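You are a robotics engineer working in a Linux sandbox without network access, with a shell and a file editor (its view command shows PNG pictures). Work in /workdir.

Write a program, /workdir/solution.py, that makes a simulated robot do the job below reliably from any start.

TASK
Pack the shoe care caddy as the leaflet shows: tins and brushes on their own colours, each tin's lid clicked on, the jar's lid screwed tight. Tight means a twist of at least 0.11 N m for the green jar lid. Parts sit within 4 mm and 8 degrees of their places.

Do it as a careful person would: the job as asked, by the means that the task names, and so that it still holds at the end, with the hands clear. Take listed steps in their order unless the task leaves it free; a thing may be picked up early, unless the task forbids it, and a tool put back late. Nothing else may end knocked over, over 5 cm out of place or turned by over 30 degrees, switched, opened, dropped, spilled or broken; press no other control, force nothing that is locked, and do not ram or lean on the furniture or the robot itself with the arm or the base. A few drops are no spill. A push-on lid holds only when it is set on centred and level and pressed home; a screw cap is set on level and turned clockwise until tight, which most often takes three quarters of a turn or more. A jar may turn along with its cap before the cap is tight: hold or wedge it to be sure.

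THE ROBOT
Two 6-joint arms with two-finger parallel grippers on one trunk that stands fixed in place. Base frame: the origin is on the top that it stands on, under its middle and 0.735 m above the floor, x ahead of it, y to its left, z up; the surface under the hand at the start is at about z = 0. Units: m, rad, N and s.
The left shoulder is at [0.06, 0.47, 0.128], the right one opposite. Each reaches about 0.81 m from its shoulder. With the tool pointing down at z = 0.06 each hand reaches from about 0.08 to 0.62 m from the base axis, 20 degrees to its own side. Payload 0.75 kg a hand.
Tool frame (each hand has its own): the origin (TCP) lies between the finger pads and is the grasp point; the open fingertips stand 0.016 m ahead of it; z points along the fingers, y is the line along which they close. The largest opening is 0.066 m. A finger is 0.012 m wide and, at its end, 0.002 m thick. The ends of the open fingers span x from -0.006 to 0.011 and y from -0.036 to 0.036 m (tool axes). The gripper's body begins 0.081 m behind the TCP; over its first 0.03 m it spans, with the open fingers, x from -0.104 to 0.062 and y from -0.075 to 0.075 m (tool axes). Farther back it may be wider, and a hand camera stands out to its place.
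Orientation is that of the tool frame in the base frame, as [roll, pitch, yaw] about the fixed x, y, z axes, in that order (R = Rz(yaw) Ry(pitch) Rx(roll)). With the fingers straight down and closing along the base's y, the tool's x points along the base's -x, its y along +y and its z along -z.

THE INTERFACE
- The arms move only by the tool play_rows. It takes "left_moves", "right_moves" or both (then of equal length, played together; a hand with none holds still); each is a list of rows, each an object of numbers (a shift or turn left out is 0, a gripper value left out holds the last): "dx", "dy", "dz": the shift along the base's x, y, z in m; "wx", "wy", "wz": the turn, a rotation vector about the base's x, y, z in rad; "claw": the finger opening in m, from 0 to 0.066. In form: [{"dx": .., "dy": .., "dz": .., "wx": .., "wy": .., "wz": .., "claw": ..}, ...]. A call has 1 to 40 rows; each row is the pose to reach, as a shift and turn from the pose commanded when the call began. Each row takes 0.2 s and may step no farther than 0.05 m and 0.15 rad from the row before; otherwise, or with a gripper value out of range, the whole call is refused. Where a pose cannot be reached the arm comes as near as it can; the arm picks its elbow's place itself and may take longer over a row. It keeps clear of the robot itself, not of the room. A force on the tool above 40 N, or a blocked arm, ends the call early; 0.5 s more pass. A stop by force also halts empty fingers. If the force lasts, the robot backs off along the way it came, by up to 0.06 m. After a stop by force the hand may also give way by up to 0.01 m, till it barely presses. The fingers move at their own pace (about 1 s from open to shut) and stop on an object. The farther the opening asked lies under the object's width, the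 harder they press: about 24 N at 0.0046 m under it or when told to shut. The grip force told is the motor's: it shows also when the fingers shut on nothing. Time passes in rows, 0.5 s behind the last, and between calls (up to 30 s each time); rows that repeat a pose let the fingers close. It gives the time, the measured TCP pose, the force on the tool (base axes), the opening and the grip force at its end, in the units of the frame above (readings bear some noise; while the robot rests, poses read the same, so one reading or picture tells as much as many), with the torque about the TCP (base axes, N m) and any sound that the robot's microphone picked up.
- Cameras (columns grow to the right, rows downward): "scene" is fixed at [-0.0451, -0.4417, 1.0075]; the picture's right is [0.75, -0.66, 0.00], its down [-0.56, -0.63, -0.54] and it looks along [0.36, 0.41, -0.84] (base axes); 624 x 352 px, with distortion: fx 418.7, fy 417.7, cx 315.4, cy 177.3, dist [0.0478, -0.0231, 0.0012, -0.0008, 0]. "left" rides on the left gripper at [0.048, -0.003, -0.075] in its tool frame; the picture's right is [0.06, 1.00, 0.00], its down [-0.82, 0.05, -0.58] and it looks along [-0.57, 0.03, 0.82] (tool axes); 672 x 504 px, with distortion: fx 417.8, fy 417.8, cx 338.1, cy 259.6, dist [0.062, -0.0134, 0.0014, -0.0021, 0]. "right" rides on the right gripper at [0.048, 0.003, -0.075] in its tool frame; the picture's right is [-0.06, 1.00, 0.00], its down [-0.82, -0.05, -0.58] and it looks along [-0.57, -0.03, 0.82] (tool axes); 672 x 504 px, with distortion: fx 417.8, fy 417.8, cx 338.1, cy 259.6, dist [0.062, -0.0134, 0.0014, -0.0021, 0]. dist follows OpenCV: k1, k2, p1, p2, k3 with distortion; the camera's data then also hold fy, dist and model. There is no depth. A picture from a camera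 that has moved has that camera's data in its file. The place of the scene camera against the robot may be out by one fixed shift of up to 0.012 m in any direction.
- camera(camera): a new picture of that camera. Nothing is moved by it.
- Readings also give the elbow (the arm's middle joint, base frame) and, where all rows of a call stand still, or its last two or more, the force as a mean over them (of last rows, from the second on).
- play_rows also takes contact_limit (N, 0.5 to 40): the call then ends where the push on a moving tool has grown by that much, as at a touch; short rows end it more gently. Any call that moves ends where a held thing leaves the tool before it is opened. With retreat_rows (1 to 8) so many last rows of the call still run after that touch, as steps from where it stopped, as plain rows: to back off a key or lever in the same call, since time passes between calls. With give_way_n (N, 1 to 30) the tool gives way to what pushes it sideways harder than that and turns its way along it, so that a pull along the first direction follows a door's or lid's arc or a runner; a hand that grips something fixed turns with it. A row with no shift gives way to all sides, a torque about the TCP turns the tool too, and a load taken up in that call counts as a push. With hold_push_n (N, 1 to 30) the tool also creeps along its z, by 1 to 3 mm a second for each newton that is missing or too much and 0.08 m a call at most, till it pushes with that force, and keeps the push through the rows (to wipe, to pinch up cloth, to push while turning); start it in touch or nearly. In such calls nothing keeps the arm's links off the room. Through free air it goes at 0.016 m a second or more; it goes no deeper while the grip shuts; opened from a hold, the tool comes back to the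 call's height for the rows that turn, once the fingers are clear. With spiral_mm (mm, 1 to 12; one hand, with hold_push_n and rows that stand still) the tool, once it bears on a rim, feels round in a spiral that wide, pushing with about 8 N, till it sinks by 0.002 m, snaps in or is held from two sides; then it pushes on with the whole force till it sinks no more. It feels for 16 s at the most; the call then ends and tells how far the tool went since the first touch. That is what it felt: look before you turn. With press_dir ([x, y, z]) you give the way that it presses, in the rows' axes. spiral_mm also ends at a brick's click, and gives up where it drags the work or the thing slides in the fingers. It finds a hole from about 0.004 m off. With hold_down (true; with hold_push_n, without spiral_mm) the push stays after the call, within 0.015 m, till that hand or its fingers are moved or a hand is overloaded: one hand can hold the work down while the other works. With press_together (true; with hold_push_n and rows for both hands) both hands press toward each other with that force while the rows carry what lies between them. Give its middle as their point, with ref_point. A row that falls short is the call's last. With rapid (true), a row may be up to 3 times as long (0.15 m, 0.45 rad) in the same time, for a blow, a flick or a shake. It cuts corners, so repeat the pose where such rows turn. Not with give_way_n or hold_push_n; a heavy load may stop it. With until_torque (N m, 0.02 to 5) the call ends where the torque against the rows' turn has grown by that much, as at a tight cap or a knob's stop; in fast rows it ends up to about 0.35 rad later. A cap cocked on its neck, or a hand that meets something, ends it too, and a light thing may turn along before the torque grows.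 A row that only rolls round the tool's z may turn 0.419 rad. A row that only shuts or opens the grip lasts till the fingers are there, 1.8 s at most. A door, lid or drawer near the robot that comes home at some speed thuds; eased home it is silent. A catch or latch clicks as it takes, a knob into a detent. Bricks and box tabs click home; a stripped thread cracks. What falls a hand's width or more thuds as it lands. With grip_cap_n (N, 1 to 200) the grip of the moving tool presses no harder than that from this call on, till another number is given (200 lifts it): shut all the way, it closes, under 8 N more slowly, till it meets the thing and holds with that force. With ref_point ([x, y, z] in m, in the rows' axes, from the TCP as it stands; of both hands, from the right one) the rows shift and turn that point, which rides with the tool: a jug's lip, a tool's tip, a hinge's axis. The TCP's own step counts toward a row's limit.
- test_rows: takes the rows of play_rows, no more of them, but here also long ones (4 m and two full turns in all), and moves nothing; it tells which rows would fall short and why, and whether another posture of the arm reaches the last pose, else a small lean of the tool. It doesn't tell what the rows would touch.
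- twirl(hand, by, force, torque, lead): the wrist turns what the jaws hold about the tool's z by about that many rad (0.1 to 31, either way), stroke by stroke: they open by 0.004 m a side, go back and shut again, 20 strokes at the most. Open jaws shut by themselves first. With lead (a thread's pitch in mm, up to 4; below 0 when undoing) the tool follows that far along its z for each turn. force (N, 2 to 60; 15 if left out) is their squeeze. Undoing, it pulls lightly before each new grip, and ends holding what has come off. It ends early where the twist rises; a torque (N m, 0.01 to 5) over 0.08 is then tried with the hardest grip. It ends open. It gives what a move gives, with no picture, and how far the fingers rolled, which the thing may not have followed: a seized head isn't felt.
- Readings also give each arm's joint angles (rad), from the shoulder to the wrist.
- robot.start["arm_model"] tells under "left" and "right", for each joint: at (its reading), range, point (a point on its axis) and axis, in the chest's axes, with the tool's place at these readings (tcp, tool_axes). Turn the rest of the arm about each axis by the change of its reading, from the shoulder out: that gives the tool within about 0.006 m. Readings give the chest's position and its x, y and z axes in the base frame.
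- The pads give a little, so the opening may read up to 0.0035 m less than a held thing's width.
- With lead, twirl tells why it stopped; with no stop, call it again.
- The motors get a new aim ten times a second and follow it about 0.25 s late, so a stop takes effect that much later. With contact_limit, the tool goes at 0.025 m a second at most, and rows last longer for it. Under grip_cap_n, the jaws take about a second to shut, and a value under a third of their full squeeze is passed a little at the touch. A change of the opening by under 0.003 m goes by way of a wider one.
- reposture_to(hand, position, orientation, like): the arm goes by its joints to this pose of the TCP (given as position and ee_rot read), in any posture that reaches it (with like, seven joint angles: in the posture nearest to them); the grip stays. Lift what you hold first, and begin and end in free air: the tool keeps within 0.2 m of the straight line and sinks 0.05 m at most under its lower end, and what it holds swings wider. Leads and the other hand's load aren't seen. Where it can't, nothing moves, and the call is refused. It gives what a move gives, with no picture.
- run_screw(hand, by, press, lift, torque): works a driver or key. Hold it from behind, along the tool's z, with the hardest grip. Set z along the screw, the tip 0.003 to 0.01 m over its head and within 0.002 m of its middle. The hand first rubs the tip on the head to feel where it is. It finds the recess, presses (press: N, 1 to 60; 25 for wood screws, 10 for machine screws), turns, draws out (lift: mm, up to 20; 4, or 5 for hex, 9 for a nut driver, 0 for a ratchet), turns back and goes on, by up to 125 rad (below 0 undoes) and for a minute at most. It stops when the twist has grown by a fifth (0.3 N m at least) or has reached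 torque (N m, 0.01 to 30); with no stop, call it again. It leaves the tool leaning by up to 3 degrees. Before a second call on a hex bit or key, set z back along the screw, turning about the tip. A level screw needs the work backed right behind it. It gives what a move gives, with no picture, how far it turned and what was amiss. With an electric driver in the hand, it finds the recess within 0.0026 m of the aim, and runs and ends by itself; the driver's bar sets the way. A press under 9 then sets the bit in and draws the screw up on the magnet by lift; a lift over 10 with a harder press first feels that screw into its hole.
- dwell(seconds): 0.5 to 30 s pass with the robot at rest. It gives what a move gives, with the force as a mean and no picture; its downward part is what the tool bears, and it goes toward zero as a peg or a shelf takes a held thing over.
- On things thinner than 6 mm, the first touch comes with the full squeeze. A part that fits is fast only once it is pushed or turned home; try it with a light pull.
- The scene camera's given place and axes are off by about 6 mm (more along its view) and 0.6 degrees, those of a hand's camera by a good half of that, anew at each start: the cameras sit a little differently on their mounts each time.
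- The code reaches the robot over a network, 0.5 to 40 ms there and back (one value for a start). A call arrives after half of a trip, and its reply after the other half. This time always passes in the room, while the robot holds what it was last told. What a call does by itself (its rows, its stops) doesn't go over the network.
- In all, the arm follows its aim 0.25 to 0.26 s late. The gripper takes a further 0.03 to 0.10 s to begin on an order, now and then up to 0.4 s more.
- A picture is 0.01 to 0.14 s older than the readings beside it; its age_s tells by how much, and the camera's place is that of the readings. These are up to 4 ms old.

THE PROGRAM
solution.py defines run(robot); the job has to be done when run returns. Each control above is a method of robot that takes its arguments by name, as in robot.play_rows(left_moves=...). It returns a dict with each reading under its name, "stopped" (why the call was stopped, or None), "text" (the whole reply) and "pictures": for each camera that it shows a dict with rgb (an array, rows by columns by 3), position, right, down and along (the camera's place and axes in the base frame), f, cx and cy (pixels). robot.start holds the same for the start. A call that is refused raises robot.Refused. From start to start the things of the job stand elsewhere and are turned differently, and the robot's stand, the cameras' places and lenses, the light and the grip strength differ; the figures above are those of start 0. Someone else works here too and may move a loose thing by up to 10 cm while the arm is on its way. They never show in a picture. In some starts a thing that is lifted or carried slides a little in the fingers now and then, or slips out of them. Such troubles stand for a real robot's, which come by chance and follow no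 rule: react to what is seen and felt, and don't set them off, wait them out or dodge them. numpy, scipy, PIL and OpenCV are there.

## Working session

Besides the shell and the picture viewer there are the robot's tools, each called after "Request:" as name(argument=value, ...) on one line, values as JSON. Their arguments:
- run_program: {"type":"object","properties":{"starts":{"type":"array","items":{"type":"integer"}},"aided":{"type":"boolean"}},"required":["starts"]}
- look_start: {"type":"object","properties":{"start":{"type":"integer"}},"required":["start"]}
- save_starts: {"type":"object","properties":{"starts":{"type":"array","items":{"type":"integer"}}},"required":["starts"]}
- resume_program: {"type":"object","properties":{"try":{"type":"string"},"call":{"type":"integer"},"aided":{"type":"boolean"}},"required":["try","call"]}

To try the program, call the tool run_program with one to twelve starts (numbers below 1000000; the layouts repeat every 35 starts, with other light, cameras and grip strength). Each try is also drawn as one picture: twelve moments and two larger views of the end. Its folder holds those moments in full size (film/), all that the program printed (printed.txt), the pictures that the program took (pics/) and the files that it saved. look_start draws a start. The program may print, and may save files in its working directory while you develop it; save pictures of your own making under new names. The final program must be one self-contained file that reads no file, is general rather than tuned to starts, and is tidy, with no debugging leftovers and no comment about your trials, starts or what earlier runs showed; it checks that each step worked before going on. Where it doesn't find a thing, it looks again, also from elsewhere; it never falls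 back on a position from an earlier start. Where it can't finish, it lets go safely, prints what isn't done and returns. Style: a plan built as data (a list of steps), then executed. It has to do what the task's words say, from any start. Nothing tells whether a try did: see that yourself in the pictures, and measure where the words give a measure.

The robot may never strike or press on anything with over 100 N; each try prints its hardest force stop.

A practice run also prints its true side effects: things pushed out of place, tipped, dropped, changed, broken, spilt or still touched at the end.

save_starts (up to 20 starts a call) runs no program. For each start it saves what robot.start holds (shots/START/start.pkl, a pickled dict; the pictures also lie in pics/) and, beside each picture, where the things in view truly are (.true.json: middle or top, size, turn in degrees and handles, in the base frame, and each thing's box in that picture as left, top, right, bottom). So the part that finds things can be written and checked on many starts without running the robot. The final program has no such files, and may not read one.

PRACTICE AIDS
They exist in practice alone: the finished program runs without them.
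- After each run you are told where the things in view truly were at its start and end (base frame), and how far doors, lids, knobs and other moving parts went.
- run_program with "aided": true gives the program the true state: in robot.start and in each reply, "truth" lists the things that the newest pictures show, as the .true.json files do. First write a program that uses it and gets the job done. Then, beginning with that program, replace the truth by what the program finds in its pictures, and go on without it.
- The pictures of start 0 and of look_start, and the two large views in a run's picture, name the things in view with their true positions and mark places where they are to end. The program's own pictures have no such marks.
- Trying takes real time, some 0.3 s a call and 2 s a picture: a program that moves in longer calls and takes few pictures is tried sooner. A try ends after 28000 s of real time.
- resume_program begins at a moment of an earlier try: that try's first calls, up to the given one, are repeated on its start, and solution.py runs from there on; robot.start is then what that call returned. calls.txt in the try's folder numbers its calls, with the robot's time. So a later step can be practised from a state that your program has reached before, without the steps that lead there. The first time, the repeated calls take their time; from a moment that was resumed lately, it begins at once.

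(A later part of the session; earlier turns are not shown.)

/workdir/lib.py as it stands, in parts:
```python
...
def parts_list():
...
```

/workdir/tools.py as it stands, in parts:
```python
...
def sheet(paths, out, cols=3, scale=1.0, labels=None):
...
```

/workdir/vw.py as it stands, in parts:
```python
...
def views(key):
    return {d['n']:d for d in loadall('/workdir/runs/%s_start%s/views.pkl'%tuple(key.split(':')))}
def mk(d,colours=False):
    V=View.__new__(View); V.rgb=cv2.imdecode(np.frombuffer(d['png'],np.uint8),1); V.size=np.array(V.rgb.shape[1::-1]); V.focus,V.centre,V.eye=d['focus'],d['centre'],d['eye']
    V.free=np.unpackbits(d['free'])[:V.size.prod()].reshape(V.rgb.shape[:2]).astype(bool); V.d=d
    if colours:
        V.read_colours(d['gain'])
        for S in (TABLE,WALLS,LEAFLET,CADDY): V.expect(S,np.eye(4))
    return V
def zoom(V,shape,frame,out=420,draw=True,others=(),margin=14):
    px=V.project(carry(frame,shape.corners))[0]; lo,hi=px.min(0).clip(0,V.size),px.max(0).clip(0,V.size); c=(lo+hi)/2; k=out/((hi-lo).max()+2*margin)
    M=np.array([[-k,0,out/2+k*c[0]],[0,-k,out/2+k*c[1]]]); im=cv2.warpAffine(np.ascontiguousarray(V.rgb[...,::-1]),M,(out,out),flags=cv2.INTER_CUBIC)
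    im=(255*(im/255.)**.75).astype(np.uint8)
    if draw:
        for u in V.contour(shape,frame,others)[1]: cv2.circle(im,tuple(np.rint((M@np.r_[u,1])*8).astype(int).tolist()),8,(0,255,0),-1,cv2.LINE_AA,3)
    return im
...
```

Request:
run_program(starts=[36,37,40,42,46,47,51,54,59,62], aided=true)

```text
start 36: the program ran to its end; ended at 447 s after 160 calls; force stops 0; side effects: pocket horn is still touched; picture: runs/019_start36/film.png
truly, at the start (base frame, m): red wax tin middle [0.218, 0.479, 0.019], turned 78.0 degrees; blue wax tin middle [0.443, 0.419, 0.019], turned 9.0 degrees; yellow wax tin middle [0.211, 0.273, 0.019], turned -16.0 degrees; shoe cream jar middle [0.55, 0.326, 0.028], turned 180.0 degrees; black travel brush middle [0.292, -0.218, 0.025], turned -88.0 degrees; beige travel brush middle [0.196, -0.327, 0.023], turned 67.0 degrees; dauber brush middle [0.152, -0.071, 0.01], turned 96.0 degrees; dauber brush middle [0.304, -0.33, 0.06], turned 152.0 degrees; pocket horn middle [0.449, -0.299, 0.072], turned -90.0 degrees; suede eraser middle [0.175, -0.148, 0.014], turned -133.0 degrees; proofing stick middle [0.5, -0.071, 0.047], turned -100.0 degrees; red wax lid middle [0.376, 0.25, 0.013], turned 0.0 degrees; blue wax lid middle [0.425, 0.548, 0.005], turned 140.0 degrees; yellow wax lid middle [0.272, 0.373, 0.013], turned -149.0 degrees; green jar lid middle [0.538, 0.432, 0.012], turned -39.0 degrees; drying block middle [0.452, -0.243, 0.023], turned -90.0 degrees
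truly, at the end (base frame, m): red wax tin middle [0.218, 0.479, 0.019], turned 78.0 degrees; blue wax tin middle [0.443, 0.419, 0.019], turned 9.0 degrees; yellow wax tin middle [0.211, 0.273, 0.019], turned -16.0 degrees; shoe cream jar middle [0.55, 0.326, 0.028], turned 180.0 degrees; black travel brush middle [0.292, -0.218, 0.025], turned -88.0 degrees; beige travel brush middle [0.196, -0.327, 0.023], turned 67.0 degrees; dauber brush middle [0.433, 0.17, 0.074], turned 30.0 degrees; dauber brush middle [0.433, 0.111, 0.074], turned -22.0 degrees; pocket horn middle [0.381, 0.369, 0.269], turned 167.0 degrees; suede eraser middle [0.175, -0.148, 0.014], turned -133.0 degrees; proofing stick middle [0.5, -0.071, 0.047], turned -100.0 degrees; red wax lid middle [0.376, 0.25, 0.013], turned 0.0 degrees; blue wax lid middle [0.425, 0.548, 0.005], turned 140.0 degrees; yellow wax lid middle [0.272, 0.373, 0.013], turned -149.0 degrees; green jar lid middle [0.538, 0.432, 0.012], turned -39.0 degrees; drying block middle [0.451, -0.243, 0.023], turned -91.0 degrees
Stopped: a hand cannot be freed
Not done: place horn
Not done: place eraser
Not done: place stick
Not done: place black brush
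Not done: place beige brush
Not done: place red tin
Not done: place blue tin
Not done: place yellow tin
Not done: place red lid
Not done: click red lid
Not done: place blue lid
Not done: click blue lid
Not done: place yellow lid
Not done: click yellow lid
Not done: place jar
Not done: place jar lid
Not done: screw jar lid

start 37: the program ran to its end; ended at 1011 s after 433 calls; force stops 2, the hardest at 40 N; side effects: none; picture: runs/019_start37/film.png
truly, at the start (base frame, m): red wax tin middle [0.383, 0.374, 0.019], turned 98.0 degrees; blue wax tin middle [0.498, 0.442, 0.019], turned 156.0 degrees; yellow wax tin middle [0.195, 0.508, 0.011], turned 39.0 degrees; shoe cream jar middle [0.489, 0.242, 0.033], turned 173.0 degrees; black travel brush middle [0.199, -0.358, 0.024], turned 42.0 degrees; beige travel brush middle [0.318, -0.329, 0.025], turned -96.0 degrees; dauber brush middle [0.511, 0.149, 0.06], turned -81.0 degrees; dauber brush middle [0.501, -0.032, 0.06], turned -107.0 degrees; pocket horn middle [0.449, -0.299, 0.072], turned -90.0 degrees; suede eraser middle [0.408, -0.387, 0.037], turned -144.0 degrees; proofing stick middle [0.159, -0.191, 0.013], turned -90.0 degrees; red wax lid middle [0.203, 0.112, 0.012], turned 108.0 degrees; blue wax lid middle [0.416, 0.464, 0.013], turned 112.0 degrees; yellow wax lid middle [0.202, 0.419, 0.012], turned 124.0 degrees; green jar lid middle [0.55, 0.317, 0.007], turned 171.0 degrees; drying block middle [0.452, -0.243, 0.023], turned -90.0 degrees
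truly, at the end (base frame, m): red wax tin middle [0.298, 0.158, 0.033], turned 37.0 degrees; blue wax tin middle [0.298, 0.083, 0.033], turned 79.0 degrees; yellow wax tin middle [0.195, 0.508, 0.011], turned 39.0 degrees; shoe cream jar middle [0.298, -0.073, 0.047], turned 180.0 degrees; black travel brush middle [0.199, -0.358, 0.024], turned 42.0 degrees; beige travel brush middle [0.318, -0.329, 0.025], turned -96.0 degrees; dauber brush middle [0.432, 0.17, 0.074], turned -31.0 degrees; dauber brush middle [0.501, -0.032, 0.06], turned -107.0 degrees; pocket horn middle [0.449, -0.299, 0.072], turned -90.0 degrees; suede eraser middle [0.408, -0.387, 0.037], turned -144.0 degrees; proofing stick middle [0.159, -0.191, 0.013], turned -90.0 degrees; red wax lid middle [0.298, 0.158, 0.042], turned -145.0 degrees; blue wax lid middle [0.298, 0.083, 0.042], turned 35.0 degrees; yellow wax lid middle [0.202, 0.419, 0.012], turned 124.0 degrees; green jar lid middle [0.298, -0.073, 0.067], turned -33.0 degrees; drying block middle [0.452, -0.243, 0.023], turned -90.0 degrees
Not done: place second dauber
Not done: place horn
Not done: place eraser
Not done: place stick
Not done: place black brush
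Not done: place beige brush
Not done: place yellow tin
Not done: place yellow lid
Not done: click yellow lid
Not done: screw jar lid

start 40: the program ran to its end; ended at 374 s after 132 calls; force stops 0; side effects: pocket horn is still touched; picture: runs/019_start40/film.png
truly, at the start (base frame, m): red wax tin middle [0.558, 0.442, 0.011], turned 24.0 degrees; blue wax tin middle [0.202, -0.004, 0.018], turned -56.0 degrees; yellow wax tin middle [0.605, 0.288, 0.011], turned -65.0 degrees; shoe cream jar middle [0.362, 0.341, 0.033], turned 43.0 degrees; black travel brush middle [0.233, -0.245, 0.025], turned 12.0 degrees; beige travel brush middle [0.358, -0.33, 0.025], turned -69.0 degrees; dauber brush middle [0.156, -0.324, 0.014], turned 82.0 degrees; suede eraser middle [0.238, -0.47, 0.029], turned 163.0 degrees; proofing stick middle [0.514, -0.361, 0.047], turned 120.0 degrees; red wax lid middle [0.214, 0.382, 0.013], turned 33.0 degrees; blue wax lid middle [0.206, 0.265, 0.013], turned 38.0 degrees; yellow wax lid middle [0.327, 0.481, 0.005], turned -99.0 degrees; green jar lid middle [0.446, 0.332, 0.015], turned -109.0 degrees; shoe care caddy middle [0.358, -0.008, 0.031], turned -90.0 degrees; blue work board middle [0.367, -0.008, 0.004], turned -90.0 degrees; drying block middle [0.452, -0.293, 0.023], turned -90.0 degrees
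truly, at the end (base frame, m): red wax tin middle [0.558, 0.442, 0.011], turned 24.0 degrees; blue wax tin middle [0.202, -0.004, 0.018], turned -56.0 degrees; yellow wax tin middle [0.605, 0.288, 0.011], turned -65.0 degrees; shoe cream jar middle [0.362, 0.341, 0.033], turned 43.0 degrees; black travel brush middle [0.233, -0.245, 0.025], turned 12.0 degrees; beige travel brush middle [0.358, -0.33, 0.025], turned -69.0 degrees; dauber brush middle [0.433, 0.062, 0.074], turned 2.0 degrees; dauber brush middle [0.433, 0.119, 0.074], turned -171.0 degrees; pocket horn middle [0.362, -0.368, 0.306], turned 12.0 degrees; suede eraser middle [0.238, -0.47, 0.029], turned 163.0 degrees; proofing stick middle [0.514, -0.361, 0.047], turned 120.0 degrees; red wax lid middle [0.214, 0.382, 0.013], turned 33.0 degrees; blue wax lid middle [0.206, 0.265, 0.013], turned 38.0 degrees; yellow wax lid middle [0.327, 0.481, 0.005], turned -99.0 degrees; green jar lid middle [0.446, 0.332, 0.015], turned -109.0 degrees; drying block middle [0.451, -0.293, 0.023], turned -90.0 degrees
Stopped: a hand cannot be freed
Not done: place horn
Not done: place eraser
Not done: place stick
Not done: place black brush
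Not done: place beige brush
Not done: place red tin
Not done: place blue tin
Not done: place yellow tin
Not done: place red lid
Not done: click red lid
Not done: place blue lid
Not done: click blue lid
Not done: place yellow lid
Not done: click yellow lid
Not done: place jar
Not done: place jar lid
Not done: screw jar lid

start 42: the program ran to its end; ended at 1067 s after 412 calls; force stops 0; side effects: none; picture: runs/019_start42/film.png
truly, at the start (base frame, m): red wax tin middle [0.332, 0.415, 0.019], turned 28.0 degrees; blue wax tin middle [0.2, 0.372, 0.017], turned -7.0 degrees; yellow wax tin middle [0.457, 0.294, 0.019], turned 150.0 degrees; shoe cream jar middle [0.191, 0.169, 0.03], turned 165.0 degrees; black travel brush middle [0.232, -0.21, 0.025], turned -81.0 degrees; beige travel brush middle [0.436, -0.404, 0.024], turned 113.0 degrees; dauber brush middle [0.322, -0.311, 0.06], turned 146.0 degrees; dauber brush middle [0.525, -0.253, 0.06], turned 83.0 degrees; pocket horn middle [0.449, -0.299, 0.072], turned -90.0 degrees; suede eraser middle [0.168, -0.052, 0.01], turned 97.0 degrees; proofing stick middle [0.514, -0.132, 0.047], turned 72.0 degrees; red wax lid middle [0.48, 0.443, 0.013], turned 109.0 degrees; blue wax lid middle [0.227, 0.447, 0.013], turned -172.0 degrees; yellow wax lid middle [0.369, 0.26, 0.013], turned -23.0 degrees; green jar lid middle [0.597, 0.319, 0.007], turned 18.0 degrees; drying block middle [0.452, -0.243, 0.023], turned -90.0 degrees
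truly, at the end (base frame, m): red wax tin middle [0.332, 0.415, 0.019], turned 28.0 degrees; blue wax tin middle [0.2, 0.372, 0.017], turned -7.0 degrees; yellow wax tin middle [0.457, 0.294, 0.019], turned 150.0 degrees; shoe cream jar middle [0.191, 0.169, 0.03], turned 165.0 degrees; black travel brush middle [0.086, -0.215, 0.017], turned -28.0 degrees; beige travel brush middle [0.436, -0.404, 0.024], turned 113.0 degrees; dauber brush middle [0.433, 0.112, 0.074], turned -41.0 degrees; dauber brush middle [0.433, 0.17, 0.074], turned 168.0 degrees; pocket horn middle [0.474, 0.008, 0.012], turned -7.0 degrees; suede eraser middle [0.433, -0.017, 0.051], turned -90.0 degrees; proofing stick middle [0.432, -0.084, 0.061], turned 82.0 degrees; red wax lid middle [0.48, 0.443, 0.013], turned 109.0 degrees; blue wax lid middle [0.227, 0.447, 0.013], turned -172.0 degrees; yellow wax lid middle [0.369, 0.26, 0.013], turned -23.0 degrees; green jar lid middle [0.597, 0.319, 0.007], turned 18.0 degrees; blue work board middle [0.367, 0.042, 0.004], turned -90.0 degrees
The right arm is not parked: no clear way
Not done: place horn
Not done: place black brush
Not done: place beige brush
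Not done: place red tin
Not done: place blue tin
Not done: place yellow tin
Not done: place red lid
Not done: click red lid
Not done: place blue lid
Not done: click blue lid
Not done: place yellow lid
Not done: click yellow lid
Not done: place jar
Not done: place jar lid
Not done: screw jar lid

start 46: the program ran to its end; ended at 1570 s after 658 calls; force stops 0; side effects: none; picture: runs/019_start46/film.png
truly, at the start (base frame, m): red wax tin middle [0.288, 0.49, 0.017], turned 31.0 degrees; blue wax tin middle [0.439, 0.339, 0.019], turned 160.0 degrees; yellow wax tin middle [0.209, 0.354, 0.019], turned -92.0 degrees; shoe cream jar middle [0.192, 0.433, 0.03], turned 173.0 degrees; black travel brush middle [0.211, -0.355, 0.025], turned -133.0 degrees; beige travel brush middle [0.364, -0.218, 0.025], turned -88.0 degrees; dauber brush middle [0.226, -0.137, 0.06], turned 151.0 degrees; dauber brush middle [0.413, -0.355, 0.06], turned -79.0 degrees; pocket horn middle [0.449, -0.299, 0.072], turned -90.0 degrees; suede eraser middle [0.343, -0.349, 0.037], turned -88.0 degrees; proofing stick middle [0.509, -0.198, 0.047], turned 94.0 degrees; red wax lid middle [0.214, 0.113, 0.013], turned 162.0 degrees; blue wax lid middle [0.414, 0.531, 0.005], turned 13.0 degrees; yellow wax lid middle [0.337, 0.383, 0.013], turned 152.0 degrees; green jar lid middle [0.539, 0.417, 0.012], turned -120.0 degrees; drying block middle [0.452, -0.243, 0.023], turned -90.0 degrees
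truly, at the end (base frame, m): red wax tin middle [0.298, 0.158, 0.033], turned -124.0 degrees; blue wax tin middle [0.299, 0.083, 0.033], turned -163.0 degrees; yellow wax tin middle [0.298, 0.008, 0.033], turned 79.0 degrees; shoe cream jar middle [0.298, -0.073, 0.047], turned -89.0 degrees; black travel brush middle [0.211, -0.355, 0.025], turned -133.0 degrees; beige travel brush middle [0.368, -0.037, 0.039], turned -90.0 degrees; dauber brush middle [0.433, 0.17, 0.074], turned 21.0 degrees; dauber brush middle [0.432, 0.111, 0.074], turned -124.0 degrees; pocket horn middle [0.432, 0.087, 0.058], turned 67.0 degrees; suede eraser middle [0.432, -0.019, 0.051], turned 90.0 degrees; proofing stick middle [0.432, -0.084, 0.061], turned -149.0 degrees; red wax lid middle [0.298, 0.158, 0.042], turned 3.0 degrees; blue wax lid middle [0.299, 0.083, 0.041], turned 166.0 degrees; yellow wax lid middle [0.298, 0.008, 0.041], turned 91.0 degrees; green jar lid middle [0.298, -0.073, 0.067], turned -37.0 degrees; drying block middle [0.452, -0.243, 0.023], turned -90.0 degrees
Not done: place horn
Not done: place black brush
Not done: click red lid
Not done: screw jar lid

start 47: the program ran to its end; ended at 399 s after 143 calls; force stops 0; side effects: pocket horn is still touched; picture: runs/019_start47/film.png
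truly, at the start (base frame, m): red wax tin middle [0.366, 0.569, 0.011], turned -5.0 degrees; blue wax tin middle [0.457, 0.261, 0.019], turned -19.0 degrees; yellow wax tin middle [0.204, 0.159, 0.018], turned -174.0 degrees; shoe cream jar middle [0.501, -0.021, 0.033], turned -124.0 degrees; black travel brush middle [0.29, -0.416, 0.023], turned -75.0 degrees; beige travel brush middle [0.385, -0.221, 0.025], turned -88.0 degrees; dauber brush middle [0.309, -0.199, 0.06], turned 121.0 degrees; dauber brush middle [0.473, -0.385, 0.06], turned -173.0 degrees; pocket horn middle [0.449, -0.299, 0.072], turned -90.0 degrees; suede eraser middle [0.158, -0.31, 0.01], turned 66.0 degrees; proofing stick middle [0.418, -0.389, 0.047], turned 70.0 degrees; red wax lid middle [0.432, 0.428, 0.013], turned -97.0 degrees; blue wax lid middle [0.197, 0.328, 0.011], turned -130.0 degrees; yellow wax lid middle [0.328, 0.427, 0.013], turned 90.0 degrees; green jar lid middle [0.516, 0.426, 0.015], turned 127.0 degrees; shoe care caddy middle [0.358, 0.042, 0.031], turned -90.0 degrees
truly, at the end (base frame, m): red wax tin middle [0.366, 0.569, 0.011], turned -5.0 degrees; blue wax tin middle [0.457, 0.261, 0.019], turned -19.0 degrees; yellow wax tin middle [0.204, 0.159, 0.018], turned -174.0 degrees; shoe cream jar middle [0.501, -0.021, 0.033], turned -124.0 degrees; black travel brush middle [0.29, -0.416, 0.023], turned -75.0 degrees; beige travel brush middle [0.385, -0.221, 0.025], turned -88.0 degrees; dauber brush middle [0.432, 0.17, 0.074], turned -49.0 degrees; dauber brush middle [0.433, 0.111, 0.074], turned 66.0 degrees; pocket horn middle [0.395, -0.371, 0.287], turned 15.0 degrees; suede eraser middle [0.158, -0.31, 0.01], turned 66.0 degrees; proofing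 stick middle [0.418, -0.389, 0.047], turned 70.0 degrees; red wax lid middle [0.432, 0.428, 0.013], turned -97.0 degrees; blue wax lid middle [0.197, 0.328, 0.011], turned -130.0 degrees; yellow wax lid middle [0.328, 0.427, 0.013], turned 90.0 degrees; green jar lid middle [0.516, 0.426, 0.015], turned 127.0 degrees; drying block middle [0.452, -0.243, 0.023], turned -90.0 degrees
Stopped: a hand cannot be freed
Not done: place horn
Not done: place eraser
Not done: place stick
Not done: place black brush
Not done: place beige brush
Not done: place red tin
Not done: place blue tin
Not done: place yellow tin
Not done: place red lid
Not done: click red lid
Not done: place blue lid
Not done: click blue lid
Not done: place yellow lid
Not done: click yellow lid
Not done: place jar
Not done: place jar lid
Not done: screw jar lid

start 51: the program ran to its end; ended at 402 s after 143 calls; force stops 0; side effects: pocket horn is still touched; picture: runs/019_start51/film.png
truly, at the start (base frame, m): red wax tin middle [0.487, 0.439, 0.019], turned 153.0 degrees; blue wax tin middle [0.211, 0.085, 0.019], turned 91.0 degrees; yellow wax tin middle [0.213, 0.223, 0.019], turned -57.0 degrees; shoe cream jar middle [0.306, 0.347, 0.033], turned -151.0 degrees; black travel brush middle [0.356, -0.197, 0.025], turned -80.0 degrees; beige travel brush middle [0.191, -0.239, 0.023], turned 121.0 degrees; dauber brush middle [0.543, -0.224, 0.052], turned -169.0 degrees; dauber brush middle [0.299, -0.421, 0.052], turned 11.0 degrees; pocket horn middle [0.449, -0.299, 0.072], turned -90.0 degrees; suede eraser middle [0.159, -0.085, 0.02], turned -176.0 degrees; proofing stick middle [0.58, -0.283, 0.013], turned 93.0 degrees; red wax lid middle [0.283,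 0.561, 0.005], turned -103.0 degrees; blue wax lid middle [0.388, 0.365, 0.013], turned -12.0 degrees; yellow wax lid middle [0.568, 0.321, 0.005], turned -94.0 degrees; green jar lid middle [0.308, 0.417, 0.015], turned 76.0 degrees; drying block middle [0.452, -0.243, 0.023], turned -90.0 degrees
truly, at the end (base frame, m): red wax tin middle [0.487, 0.439, 0.019], turned 153.0 degrees; blue wax tin middle [0.211, 0.085, 0.019], turned 91.0 degrees; yellow wax tin middle [0.213, 0.223, 0.019], turned -57.0 degrees; shoe cream jar middle [0.306, 0.347, 0.033], turned -151.0 degrees; black travel brush middle [0.356, -0.197, 0.025], turned -80.0 degrees; beige travel brush middle [0.191, -0.239, 0.023], turned 121.0 degrees; dauber brush middle [0.433, 0.113, 0.074], turned -142.0 degrees; dauber brush middle [0.433, 0.17, 0.074], turned 1.0 degrees; pocket horn middle [0.39, -0.37, 0.296], turned 14.0 degrees; suede eraser middle [0.159, -0.085, 0.02], turned -176.0 degrees; proofing stick middle [0.58, -0.283, 0.013], turned 93.0 degrees; red wax lid middle [0.283, 0.561, 0.005], turned -103.0 degrees; blue wax lid middle [0.388, 0.365, 0.013], turned -12.0 degrees; yellow wax lid middle [0.568, 0.321, 0.005], turned -94.0 degrees; green jar lid middle [0.308, 0.417, 0.015], turned 76.0 degrees; drying block middle [0.453, -0.243, 0.023], turned -90.0 degrees
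Stopped: a hand cannot be freed
Not done: place horn
Not done: place eraser
Not done: place stick
Not done: place black brush
Not done: place beige brush
Not done: place red tin
Not done: place blue tin
Not done: place yellow tin
Not done: place red lid
Not done: click red lid
Not done: place blue lid
Not done: click blue lid
Not done: place yellow lid
Not done: click yellow lid
Not done: place jar
Not done: place jar lid
Not done: screw jar lid

start 54: the program ran to its end; ended at 418 s after 147 calls; force stops 0; side effects: pocket horn is still touched; picture: runs/019_start54/film.png
truly, at the start (base frame, m): red wax tin middle [0.517, 0.325, 0.019], turned 127.0 degrees; blue wax tin middle [0.418, 0.252, 0.019], turned 13.0 degrees; yellow wax tin middle [0.387, 0.347, 0.019], turned -90.0 degrees; shoe cream jar middle [0.226, 0.425, 0.033], turned -63.0 degrees; black travel brush middle [0.277, -0.239, 0.025], turned 89.0 degrees; beige travel brush middle [0.364, -0.218, 0.025], turned -88.0 degrees; dauber brush middle [0.314, -0.325, 0.06], turned 179.0 degrees; dauber brush middle [0.346, -0.414, 0.052], turned 154.0 degrees; pocket horn middle [0.449, -0.299, 0.072], turned -90.0 degrees; suede eraser middle [0.453, -0.44, 0.01], turned -2.0 degrees; red wax lid middle [0.199, 0.323, 0.011], turned -152.0 degrees; yellow wax lid middle [0.495, 0.538, 0.005], turned -97.0 degrees; green jar lid middle [0.504, 0.446, 0.015], turned -91.0 degrees; shoe care caddy middle [0.358, 0.042, 0.031], turned -90.0 degrees; blue work board middle [0.367, 0.042, 0.004], turned -90.0 degrees; drying block middle [0.452, -0.243, 0.023], turned -90.0 degrees
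truly, at the end (base frame, m): blue wax tin middle [0.418, 0.252, 0.019], turned 13.0 degrees; yellow wax tin middle [0.387, 0.347, 0.019], turned -90.0 degrees; shoe cream jar middle [0.226, 0.425, 0.033], turned -63.0 degrees; black travel brush middle [0.277, -0.239, 0.025], turned 89.0 degrees; beige travel brush middle [0.364, -0.218, 0.025], turned -88.0 degrees; dauber brush middle [0.434, 0.112, 0.074], turned 82.0 degrees; pocket horn middle [0.395, -0.365, 0.291], turned 16.0 degrees; suede eraser middle [0.453, -0.44, 0.01], turned -2.0 degrees; red wax lid middle [0.199, 0.323, 0.011], turned -152.0 degrees; yellow wax lid middle [0.495, 0.538, 0.005], turned -97.0 degrees; green jar lid middle [0.504, 0.446, 0.015], turned -91.0 degrees; drying block middle [0.452, -0.243, 0.023], turned -90.0 degrees
Stopped: a hand cannot be freed
Not done: place horn
Not done: place eraser
Not done: place stick
Not done: place black brush
Not done: place beige brush
Not done: place red tin
Not done: place blue tin
Not done: place yellow tin
Not done: place red lid
Not done: click red lid
Not done: place blue lid
Not done: click blue lid
Not done: place yellow lid
Not done: click yellow lid
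Not done: place jar
Not done: place jar lid
Not done: screw jar lid

start 59: the program ran to its end; ended at 2953 s after 1182 calls; force stops 0; side effects: none; picture: runs/019_start59/film.png
truly, at the start (base frame, m): red wax tin middle [0.377, 0.466, 0.019], turned 37.0 degrees; blue wax tin middle [0.366, 0.299, 0.019], turned 3.0 degrees; yellow wax tin middle [0.194, 0.351, 0.016], turned -1.0 degrees; shoe cream jar middle [0.475, 0.42, 0.033], turned 51.0 degrees; black travel brush middle [0.262, -0.242, 0.025], turned -122.0 degrees; beige travel brush middle [0.364, -0.218, 0.025], turned -88.0 degrees; dauber brush middle [0.281, -0.336, 0.06], turned -79.0 degrees; dauber brush middle [0.355, -0.316, 0.06], turned -136.0 degrees; pocket horn middle [0.449, -0.299, 0.072], turned -90.0 degrees; suede eraser middle [0.506, -0.459, 0.029], turned -119.0 degrees; proofing stick middle [0.154, -0.11, 0.013], turned -91.0 degrees; red wax lid middle [0.211, 0.092, 0.013], turned 175.0 degrees; blue wax lid middle [0.267, 0.425, 0.013], turned 154.0 degrees; yellow wax lid middle [0.198, 0.206, 0.011], turned -147.0 degrees; green jar lid middle [0.597, 0.328, 0.007], turned 6.0 degrees; shoe care caddy middle [0.358, 0.042, 0.031], turned -90.0 degrees
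truly, at the end (base frame, m): red wax tin middle [0.299, 0.158, 0.033], turned -169.0 degrees; blue wax tin middle [0.299, 0.083, 0.033], turned -128.0 degrees; yellow wax tin middle [0.299, 0.006, 0.033], turned 162.0 degrees; shoe cream jar middle [0.299, -0.073, 0.047], turned 180.0 degrees; black travel brush middle [0.37, 0.119, 0.044], turned -90.0 degrees; beige travel brush middle [0.369, -0.037, 0.039], turned -90.0 degrees; dauber brush middle [0.433, 0.112, 0.074], turned -29.0 degrees; dauber brush middle [0.433, 0.171, 0.074], turned 3.0 degrees; pocket horn middle [0.432, 0.05, 0.082], turned -92.0 degrees; suede eraser middle [0.433, -0.019, 0.051], turned 90.0 degrees; proofing stick middle [0.433, -0.084, 0.061], turned -73.0 degrees; red wax lid middle [0.299, 0.158, 0.042], turned -31.0 degrees; blue wax lid middle [0.299, 0.083, 0.042], turned -99.0 degrees; yellow wax lid middle [0.3, 0.006, 0.042], turned 77.0 degrees; green jar lid middle [0.299, -0.073, 0.067], turned -166.0 degrees; drying block middle [0.449, -0.243, 0.023], turned -92.0 degrees
Not done: place black brush
Not done: screw jar lid

start 62: the program ran to its end; ended at 413 s after 148 calls; force stops 0; side effects: pocket horn is still touched; picture: runs/019_start62/film.png
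truly, at the start (base frame, m): red wax tin middle [0.319, 0.355, 0.019], turned 83.0 degrees; blue wax tin middle [0.497, 0.15, 0.019], turned -94.0 degrees; yellow wax tin middle [0.55, 0.404, 0.015], turned -128.0 degrees; shoe cream jar middle [0.214, 0.087, 0.033], turned -41.0 degrees; black travel brush middle [0.291, -0.305, 0.025], turned -89.0 degrees; beige travel brush middle [0.364, -0.218, 0.025], turned -88.0 degrees; dauber brush middle [0.579, -0.345, 0.01], turned 91.0 degrees; dauber brush middle [0.51, -0.008, 0.06], turned 49.0 degrees; pocket horn middle [0.449, -0.299, 0.072], turned -90.0 degrees; suede eraser middle [0.441, -0.38, 0.037], turned 18.0 degrees; proofing stick middle [0.168, -0.34, 0.013], turned 61.0 degrees; red wax lid middle [0.292, 0.484, 0.012], turned 146.0 degrees; blue wax lid middle [0.196, 0.292, 0.01], turned -114.0 degrees; yellow wax lid middle [0.399, 0.41, 0.013], turned -10.0 degrees; green jar lid middle [0.23, 0.37, 0.015], turned -66.0 degrees; shoe care caddy middle [0.358, 0.042, 0.031], turned -90.0 degrees
truly, at the end (base frame, m): red wax tin middle [0.319, 0.355, 0.019], turned 83.0 degrees; blue wax tin middle [0.497, 0.15, 0.019], turned -94.0 degrees; yellow wax tin middle [0.55, 0.404, 0.015], turned -128.0 degrees; shoe cream jar middle [0.214, 0.087, 0.033], turned -41.0 degrees; black travel brush middle [0.291, -0.305, 0.025], turned -89.0 degrees; beige travel brush middle [0.364, -0.218, 0.025], turned -88.0 degrees; dauber brush middle [0.432, 0.113, 0.074], turned 125.0 degrees; dauber brush middle [0.433, 0.17, 0.074], turned 113.0 degrees; pocket horn middle [0.393, -0.369, 0.283], turned 21.0 degrees; suede eraser middle [0.441, -0.38, 0.037], turned 18.0 degrees; proofing stick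 middle [0.168, -0.34, 0.013], turned 61.0 degrees; red wax lid middle [0.292, 0.484, 0.012], turned 146.0 degrees; blue wax lid middle [0.196, 0.292, 0.01], turned -114.0 degrees; yellow wax lid middle [0.399, 0.41, 0.013], turned -10.0 degrees; green jar lid middle [0.23, 0.37, 0.015], turned -66.0 degrees; drying block middle [0.452, -0.243, 0.023], turned -90.0 degrees
Stopped: a hand cannot be freed
Not done: place horn
Not done: place eraser
Not done: place stick
Not done: place black brush
Not done: place beige brush
Not done: place red tin
Not done: place blue tin
Not done: place yellow tin
Not done: place red lid
Not done: click red lid
Not done: place blue lid
Not done: click blue lid
Not done: place yellow lid
Not done: click yellow lid
Not done: place jar
Not done: place jar lid
Not done: screw jar lid
```

```bash
cd /workdir; tail -3 /tmp/mon.txt; cat > nt.sh <<'E'
#!/bin/bash
# nt.sh run:start 'from regex' nlines
d=runs/${1%%:*}_start${1##*:}/notes.txt
grep -m1 -A${3:-20} -- "$2" $d | cut -c1-${4:-170} | sed 's/  */ /g'
E
chmod +x nt.sh; for s in 36 40 47; do ./nt.sh 019:$s "STEP place horn" 14; echo; done; grep -h "twisted" runs/019_*/notes.txt | cut -c1-330 | head -5
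```

```text
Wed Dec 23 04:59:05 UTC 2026
Mem:            3984         335        3480          13         401        3648
 04:59:05 up  6:00,  0 users,  load average: 0.06, 0.04, 0.20
 125 356 STEP place horn
 125 356 LEG horn right 1.57 from [ 94.2 -340.2 12.2] z [ 3.2 71.3 -70. ] to home
 128 368 refit p22 horn cad 0.50 sh 0.54 od 1.42 move [ 2.8 0.3 7.3 47.8 -7.8 19.4] err [ 2.8 -2.4 7.3] tilt 4/2
 130 374 at grip [-1. -0.5 -1. -0.8 3.9 2.3]
 131 375 closed 5.60 7.00 33.20
 135 388 held p23 horn cad 0.98 sh 0.53 od 1.42 move [ 1.6 -2. -0.9 -21.3 -7. -11.6] err [-0.3 -1. 4.3] tilt 1/3
 135 388 lower 38.00 miss [ 0.2 2.2 -36.3 20.5 -0. 9.1] tool [1. 0.3 0.8]
 137 391 held p24 horn cad 0.99 sh 0.41 od 1.38 move [ 0.6 -1.7 -0.6 -20.4 -4.7 3.8] err [-0.3 -1.3 3.9] tilt 1/2
 137 391 lower 27.00 miss [ -0.1 1.8 -24. 23.8 5.1 -6.6] tool [ 0.6 -0.3 2.4]
 139 395 held p25 horn cad 0.92 sh 0.62 od 1.53 move [ 1.5 -0.3 -0.7 -11.1 -12.4 19.2] err [ 1.3 -0.5 3. ] tilt 1/2
 139 395 down [ -2.3 0.6 -3. 19. 16. -20.5]
 141 397 held p26 horn cad 0.92 sh 0.62 od 1.52 move [ 0.2 -1.6 -0.1 -16.3 -2.1 4.6] err [ 1.6 -0.9 2.8] tilt 1/2
 141 397 down [ -2.5 1. -2.9 18.3 15.3 -22. ]
 144 401 refit p27 horn cad 0.97 sh 0.62 od 1.67 move [-3. -6.6 3.7 5.2 13.9 28.9] err [ 0.4 -5.8 6.5] tilt 1/0
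 144 401 LEG horn left 0.16 from [74.6 0.4 28.5] z [ 1.5 -27.1 -96.3] to home

 114 324 STEP place horn
 114 324 LEG horn right 1.29 from [ 94.1 -340.5 12. ] z [ 3.5 26.4 -96.4] to home
 118 340 refit p20 horn cad 0.94 sh 0.66 od 0.49 move [ 0.2 -0.1 -0.3 -2.7 -9. -10.1] err [-0.1 0.3 -0.4] tilt 2/2
 121 350 at grip [ 0.3 -0.1 -0.5 -3.2 5. -2.2]
 122 352 closed 5.60 6.00 23.70
 123 355 TROUBLE the grip does not suit the place
 125 358 held p21 horn cad 0.90 sh 0.63 od 0.51 move [-0.4 2.4 -0.4 33.3 10.9 20.1] err [-0.9 1.4 -0.6] tilt 3/0
 125 358 RECOVER FAILED the grip does not suit the place
 127 361 held p22 horn cad 0.81 sh 0.63 od 0.17 move [-0.7 0.2 1.7 -6.6 7.2 5.9] err [-1.6 2.7 1.8] tilt 2/0
 127 361 RECOVER FAILED the grip does not suit the place
 129 365 held p23 horn cad 0.97 sh 0.67 od 0.22 move [ -0.2 -1.1 0.6 -15.3 2. 2.8] err [-2. 2.4 1.8] tilt 1/0
 129 365 RECOVER FAILED the grip does not suit the place
 131 368 held p24 horn cad 0.98 sh 0.58 od 0.14 move [-0.5 0.5 0.4 4.7 5.4 0.2] err [-1.5 2.4 2.4] tilt 1/0
 131 368 RECOVER FAILED the grip does not suit the place
 132 374 END cpu 32.46

 128 355 STEP place horn
 128 355 LEG horn right 1.56 from [ 94.6 -340.9 12. ] z [ 2.5 71. -70.3] to home
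 131 367 refit p21 horn cad 0.91 sh 0.59 od 0.95 move [ -0.8 -1.5 -0.1 -12.3 5.3 24.7] err [-0.1 -1. -0.2] tilt 2/2
 133 373 at grip [-0.2 0.1 0.4 0.2 1.3 -0.8]
 134 374 closed 5.60 7.00 33.20
 138 387 held p22 horn cad 0.98 sh 0.60 od 0.99 move [ -1.4 35.6 21.4 394.1 38.6 -51.5] err [-0.6 12.5 17.4] tilt 22/1
 138 387 lower 38.00 miss [ 2.2 -33.2 -56.9 -388.8 -37.7 52.3] tool [0.9 1.9 2.4]
 138 387 TROUBLE out of reach
 140 390 held p23 horn cad 1.00 sh 0.50 od 1.09 move [ 0.2 -0.8 -1.2 -11. 1.2 -4.4] err [-0.4 11.8 17.1] tilt 22/1
 140 390 RECOVER FAILED the grip does not suit the place
 142 393 held p24 horn cad 0.99 sh 0.49 od 1.12 move [ 0.2 -1.5 -1.6 -22.4 -1. -8.2] err [-0.7 11.2 15. ] tilt 21/1
 142 393 RECOVER FAILED the grip does not suit the place
 142 393 RECOVER FAILED out of reach
 142 393 RECOVER FAILED out of reach
 143 399 END cpu 33.51

 270   691 twisted None 2.83 0.063 39.00 [ -58.7 -114.2   78.5]
 283   735 twisted stopped in row 16 (right hand): the torque grew by the amount asked; the commanded pose is now the measured one 1.58 -0.106 39.00 [ -62.9 -113.8   78.4]
 293   758 twisted stopped in row 3 (right hand): the torque grew by the amount asked; the commanded pose is now the measured one -2.68 -0.109 40.20 [ -59.5 -116.    78.1]
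 304   780 twisted stopped in row 3 (right hand): the torque grew by the amount asked; the commanded pose is now the measured one -2.67 -0.200 40.30 [ -58.3 -113.8   80.5]
 313   796 twisted stopped in row 3 (right hand): the torque grew by the amount asked; the commanded pose is now the measured one -2.63 -0.078 40.20 [ -61.4 -115.2   76.7]
```

```bash
cd /workdir && for s in 37 42 46 59; do echo "== $s"; grep "STEP\|TROUBLE\|FAILED\|STOPPED\|SOUND" runs/019_start$s/notes.txt | sed 's/^ *\([0-9]*\) *[0-9]* */\1 /; s/STEP //; s/TROUBLE/!/; s/stopped in row [0-9]* //' | cut -c1-70 | uniq -f1 | tr '\n' ';' | cut -c1-2200; echo; done
```

```text
== 37
52 place first dauber;70 place second dauber;70 ! no clear way;70 place second dauber;70 ! no clear way;70 place second dauber;70 ! no clear way;70 place second dauber;70 ! no clear way;70 place second dauber;70 ! no clear way;70 place horn;70 ! no clear way;70 place horn;70 ! no clear way;70 place horn;70 ! no clear way;70 place horn;70 ! no clear way;70 place horn;70 ! no clear way;70 place eraser;70 ! no clear way;70 place eraser;70 ! no clear way;70 place eraser;70 ! no clear way;70 place eraser;70 ! no clear way;70 place eraser;70 ! no clear way;70 place stick;70 ! no clear way;70 place stick;70 ! no clear way;70 place stick;70 ! no clear way;70 place stick;70 ! no clear way;70 place stick;70 ! no clear way;70 place black brush;70 ! no clear way;70 place black brush;70 ! no clear way;70 place black brush;70 ! no clear way;70 place black brush;70 ! no clear way;70 place black brush;70 ! no clear way;70 place beige brush;70 ! no clear way;70 place beige brush;70 ! no clear way;70 place beige brush;70 ! no clear way;70 place beige brush;70 ! no clear way;70 place beige brush;70 ! no clear way;70 place red tin;86 place blue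 tin;104 place yellow tin;112 ! yellow tin is not in the fingers;113 place yellow tin;125 ! yellow tin is not in the fingers;126 place yellow tin;138 ! yellow tin is not in the fingers;139 place yellow tin;151 ! yellow tin is not in the fingers;152 place yellow tin;164 ! yellow tin is not in the fingers;165 place red lid;184 click red lid;189 SOUND snap;191 place blue lid;208 click blue lid;213 SOUND snap;215 place jar;240 place jar lid;259 screw jar lid;283 STOPPED (right hand): the torque grew by the amount asked; the com;307 ! jar lid is not tight;307 screw jar lid;313 STOPPED (right hand): the torque grew by the amount asked; the com;343 ! jar lid is not tight;343 screw jar lid;349 STOPPED (right hand): the torque grew by the amount asked; the com;379 ! jar lid is not tight;379 screw jar lid;385 STOPPED (right hand): the torque grew by the amount asked; the com;412 STOPPED (right hand): the force on the tool passed its limit at 40;412 ! (right hand): the force on the tool passed its limit at 40 N (th;413 screw jar lid;419 STOPPED (right h

== 42
150 place first dauber;189 place second dauber;224 place horn;262 ! horn is not where it was;262 place horn;268 ! horn is out of reach;268 place horn;268 ! horn is out of reach;268 place horn;268 ! horn is out of reach;268 place horn;268 ! horn is out of reach;268 place eraser;309 place stick;327 place black brush;400 ! black brush does not go in;412 place black brush;412 ! no clear way;412 place black brush;412 ! no clear way;412 place black brush;412 ! no clear way;412 place black brush;412 ! no clear way;412 place beige brush;412 ! no clear way;412 place beige brush;412 ! no clear way;412 place beige brush;412 ! no clear way;412 place beige brush;412 ! no clear way;412 place beige brush;412 ! no clear way;412 place red tin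;412 ! no clear way;412 place red tin;412 ! no clear way;412 place red tin;412 ! no clear way;412 place red tin;412 ! no clear way;412 place red tin;412 ! no clear way;412 place blue tin;412 ! no clear way;412 place blue tin;412 ! no clear way;412 place blue tin;412 ! no clear way;412 place blue tin;412 ! no clear way;412 place blue tin;412 ! no clear way;412 place yellow tin;412 ! no clear way;412 place yellow tin;412 ! no clear way;412 place yellow tin;412 ! no clear way;412 place yellow tin;412 ! no clear way;412 place yellow tin;412 ! no clear way;412 place jar;412 ! no clear way;412 place jar;412 ! no clear way;412 place jar;412 ! no clear way;412 place jar;412 ! no clear way;412 place jar;412 ! no clear way;

== 46
52 place first dauber;85 place second dauber;120 place horn;160 ! horn is not where it was;160 place horn;166 ! horn is out of reach;166 place horn;166 ! horn is out of reach;166 place horn;166 ! horn is out of reach;166 place horn;166 ! horn is out of reach;166 place eraser;186 place stick;210 place black brush;210 ! black brush is out of reach;210 place black brush;210 ! black brush is out of reach;210 place black brush;210 ! black brush is out of reach;210 place black brush;210 ! black brush is out of reach;210 place black brush;210 ! black brush is out of reach;210 place beige brush;227 place red tin;255 place blue tin;288 place yellow tin;307 place red lid;322 SOUND snap;324 click red lid;335 ! red lid has not clicked on;335 click red lid;344 ! red lid has not clicked on;344 click red lid;354 ! red lid has not clicked on;354 click red lid;363 ! red lid has not clicked on;363 click red lid;373 ! red lid has not clicked on;373 place blue lid;387 click blue lid;392 SOUND snap;394 place yellow lid;406 SOUND snap;410 place jar;435 place jar lid;453 screw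 jar lid;474 STOPPED (right hand): the torque grew by the amount asked; the com;497 ! jar lid is not tight;497 screw jar lid;503 STOPPED (right hand): the torque grew by the amount asked; the com;535 ! jar lid is not tight;535 screw jar lid;541 STOPPED (right hand): the torque grew by the amount asked; the com;572 ! jar lid is not tight;572 screw jar lid;578 STOPPED (right hand): the torque grew by the amount asked; the com;609 ! jar lid is not tight;609 screw jar lid;615 STOPPED (right hand): the torque grew by the amount asked; the com;645 ! jar lid is not tight;

== 59
52 place first dauber;90 place second dauber;136 place horn;139 ! horn has shifted;139 place horn;162 ! horn is not where it was;162 place horn;201 place eraser;223 place stick;240 place black brush;324 STOPPED (left hand): the held thing left the tool; the commanded p;324 ! (left hand): the held thing left the tool; the commanded pose is;325 place second dauber;343 place black brush;448 ! black brush is not to be found;448 place black brush;554 ! black brush is not to be found;554 place black brush;660 ! black brush is not to be found;660 place black brush;766 ! black brush is not to be found;766 place beige brush;790 place red tin;808 place blue tin;826 place yellow tin;834 ! yellow tin is not in the fingers;835 place yellow tin;861 place red lid;875 click red lid;881 SOUND snap;883 place blue lid;900 click blue lid;905 SOUND snap;907 place yellow lid;922 click yellow lid;929 SOUND snap;931 place jar;956 place jar lid;975 screw jar lid;1012 STOPPED (right hand): the torque grew by the amount asked; the co;1024 ! jar lid is not tight;1024 screw jar lid;1030 STOPPED (right hand): the torque grew by the amount asked; the co;1060 ! jar lid is not tight;1060 screw jar lid;1066 STOPPED (right hand): the torque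 grew by the amount asked; the co;1096 ! jar lid is not tight;1096 screw jar lid;1102 STOPPED (right hand): the torque grew by the amount asked; the co;1132 ! jar lid is not tight;1132 screw jar lid;1138 STOPPED (right hand): the torque grew by the amount asked; the co;1169 ! jar lid is not tight;
```

```bash
cd /workdir && cat > vm.py <<'E'
from vw import *
o=dict(a.split('=') for a in sys.argv[1:] if '=' in a); by={t.name:t for t in parts_list()}; ims=[];lab=[]; run=o.get('run','019'); cache={}
for a in sys.argv[1:]:
    if '=' in a: continue
    s,ns=a.split(':'); D=cache.setdefault(s,views(run+':'+s))
    for n in map(int,ns.split(',')):
        d=D[n]; ims.append(zoom(mk(d),by[d['name']].shape,d['frame'],int(o.get('out',400)),int(o.get('draw',1)),margin=int(o.get('margin',14)))); lab.append('%s:%d'%(s,n))
sheet(ims,'v/a.png',int(o.get('cols',4)),labels=lab)
E
python3 vm.py 36:22,23,25,27 47:21,22 40:20,21 out=480
```

```text
(no output)
```

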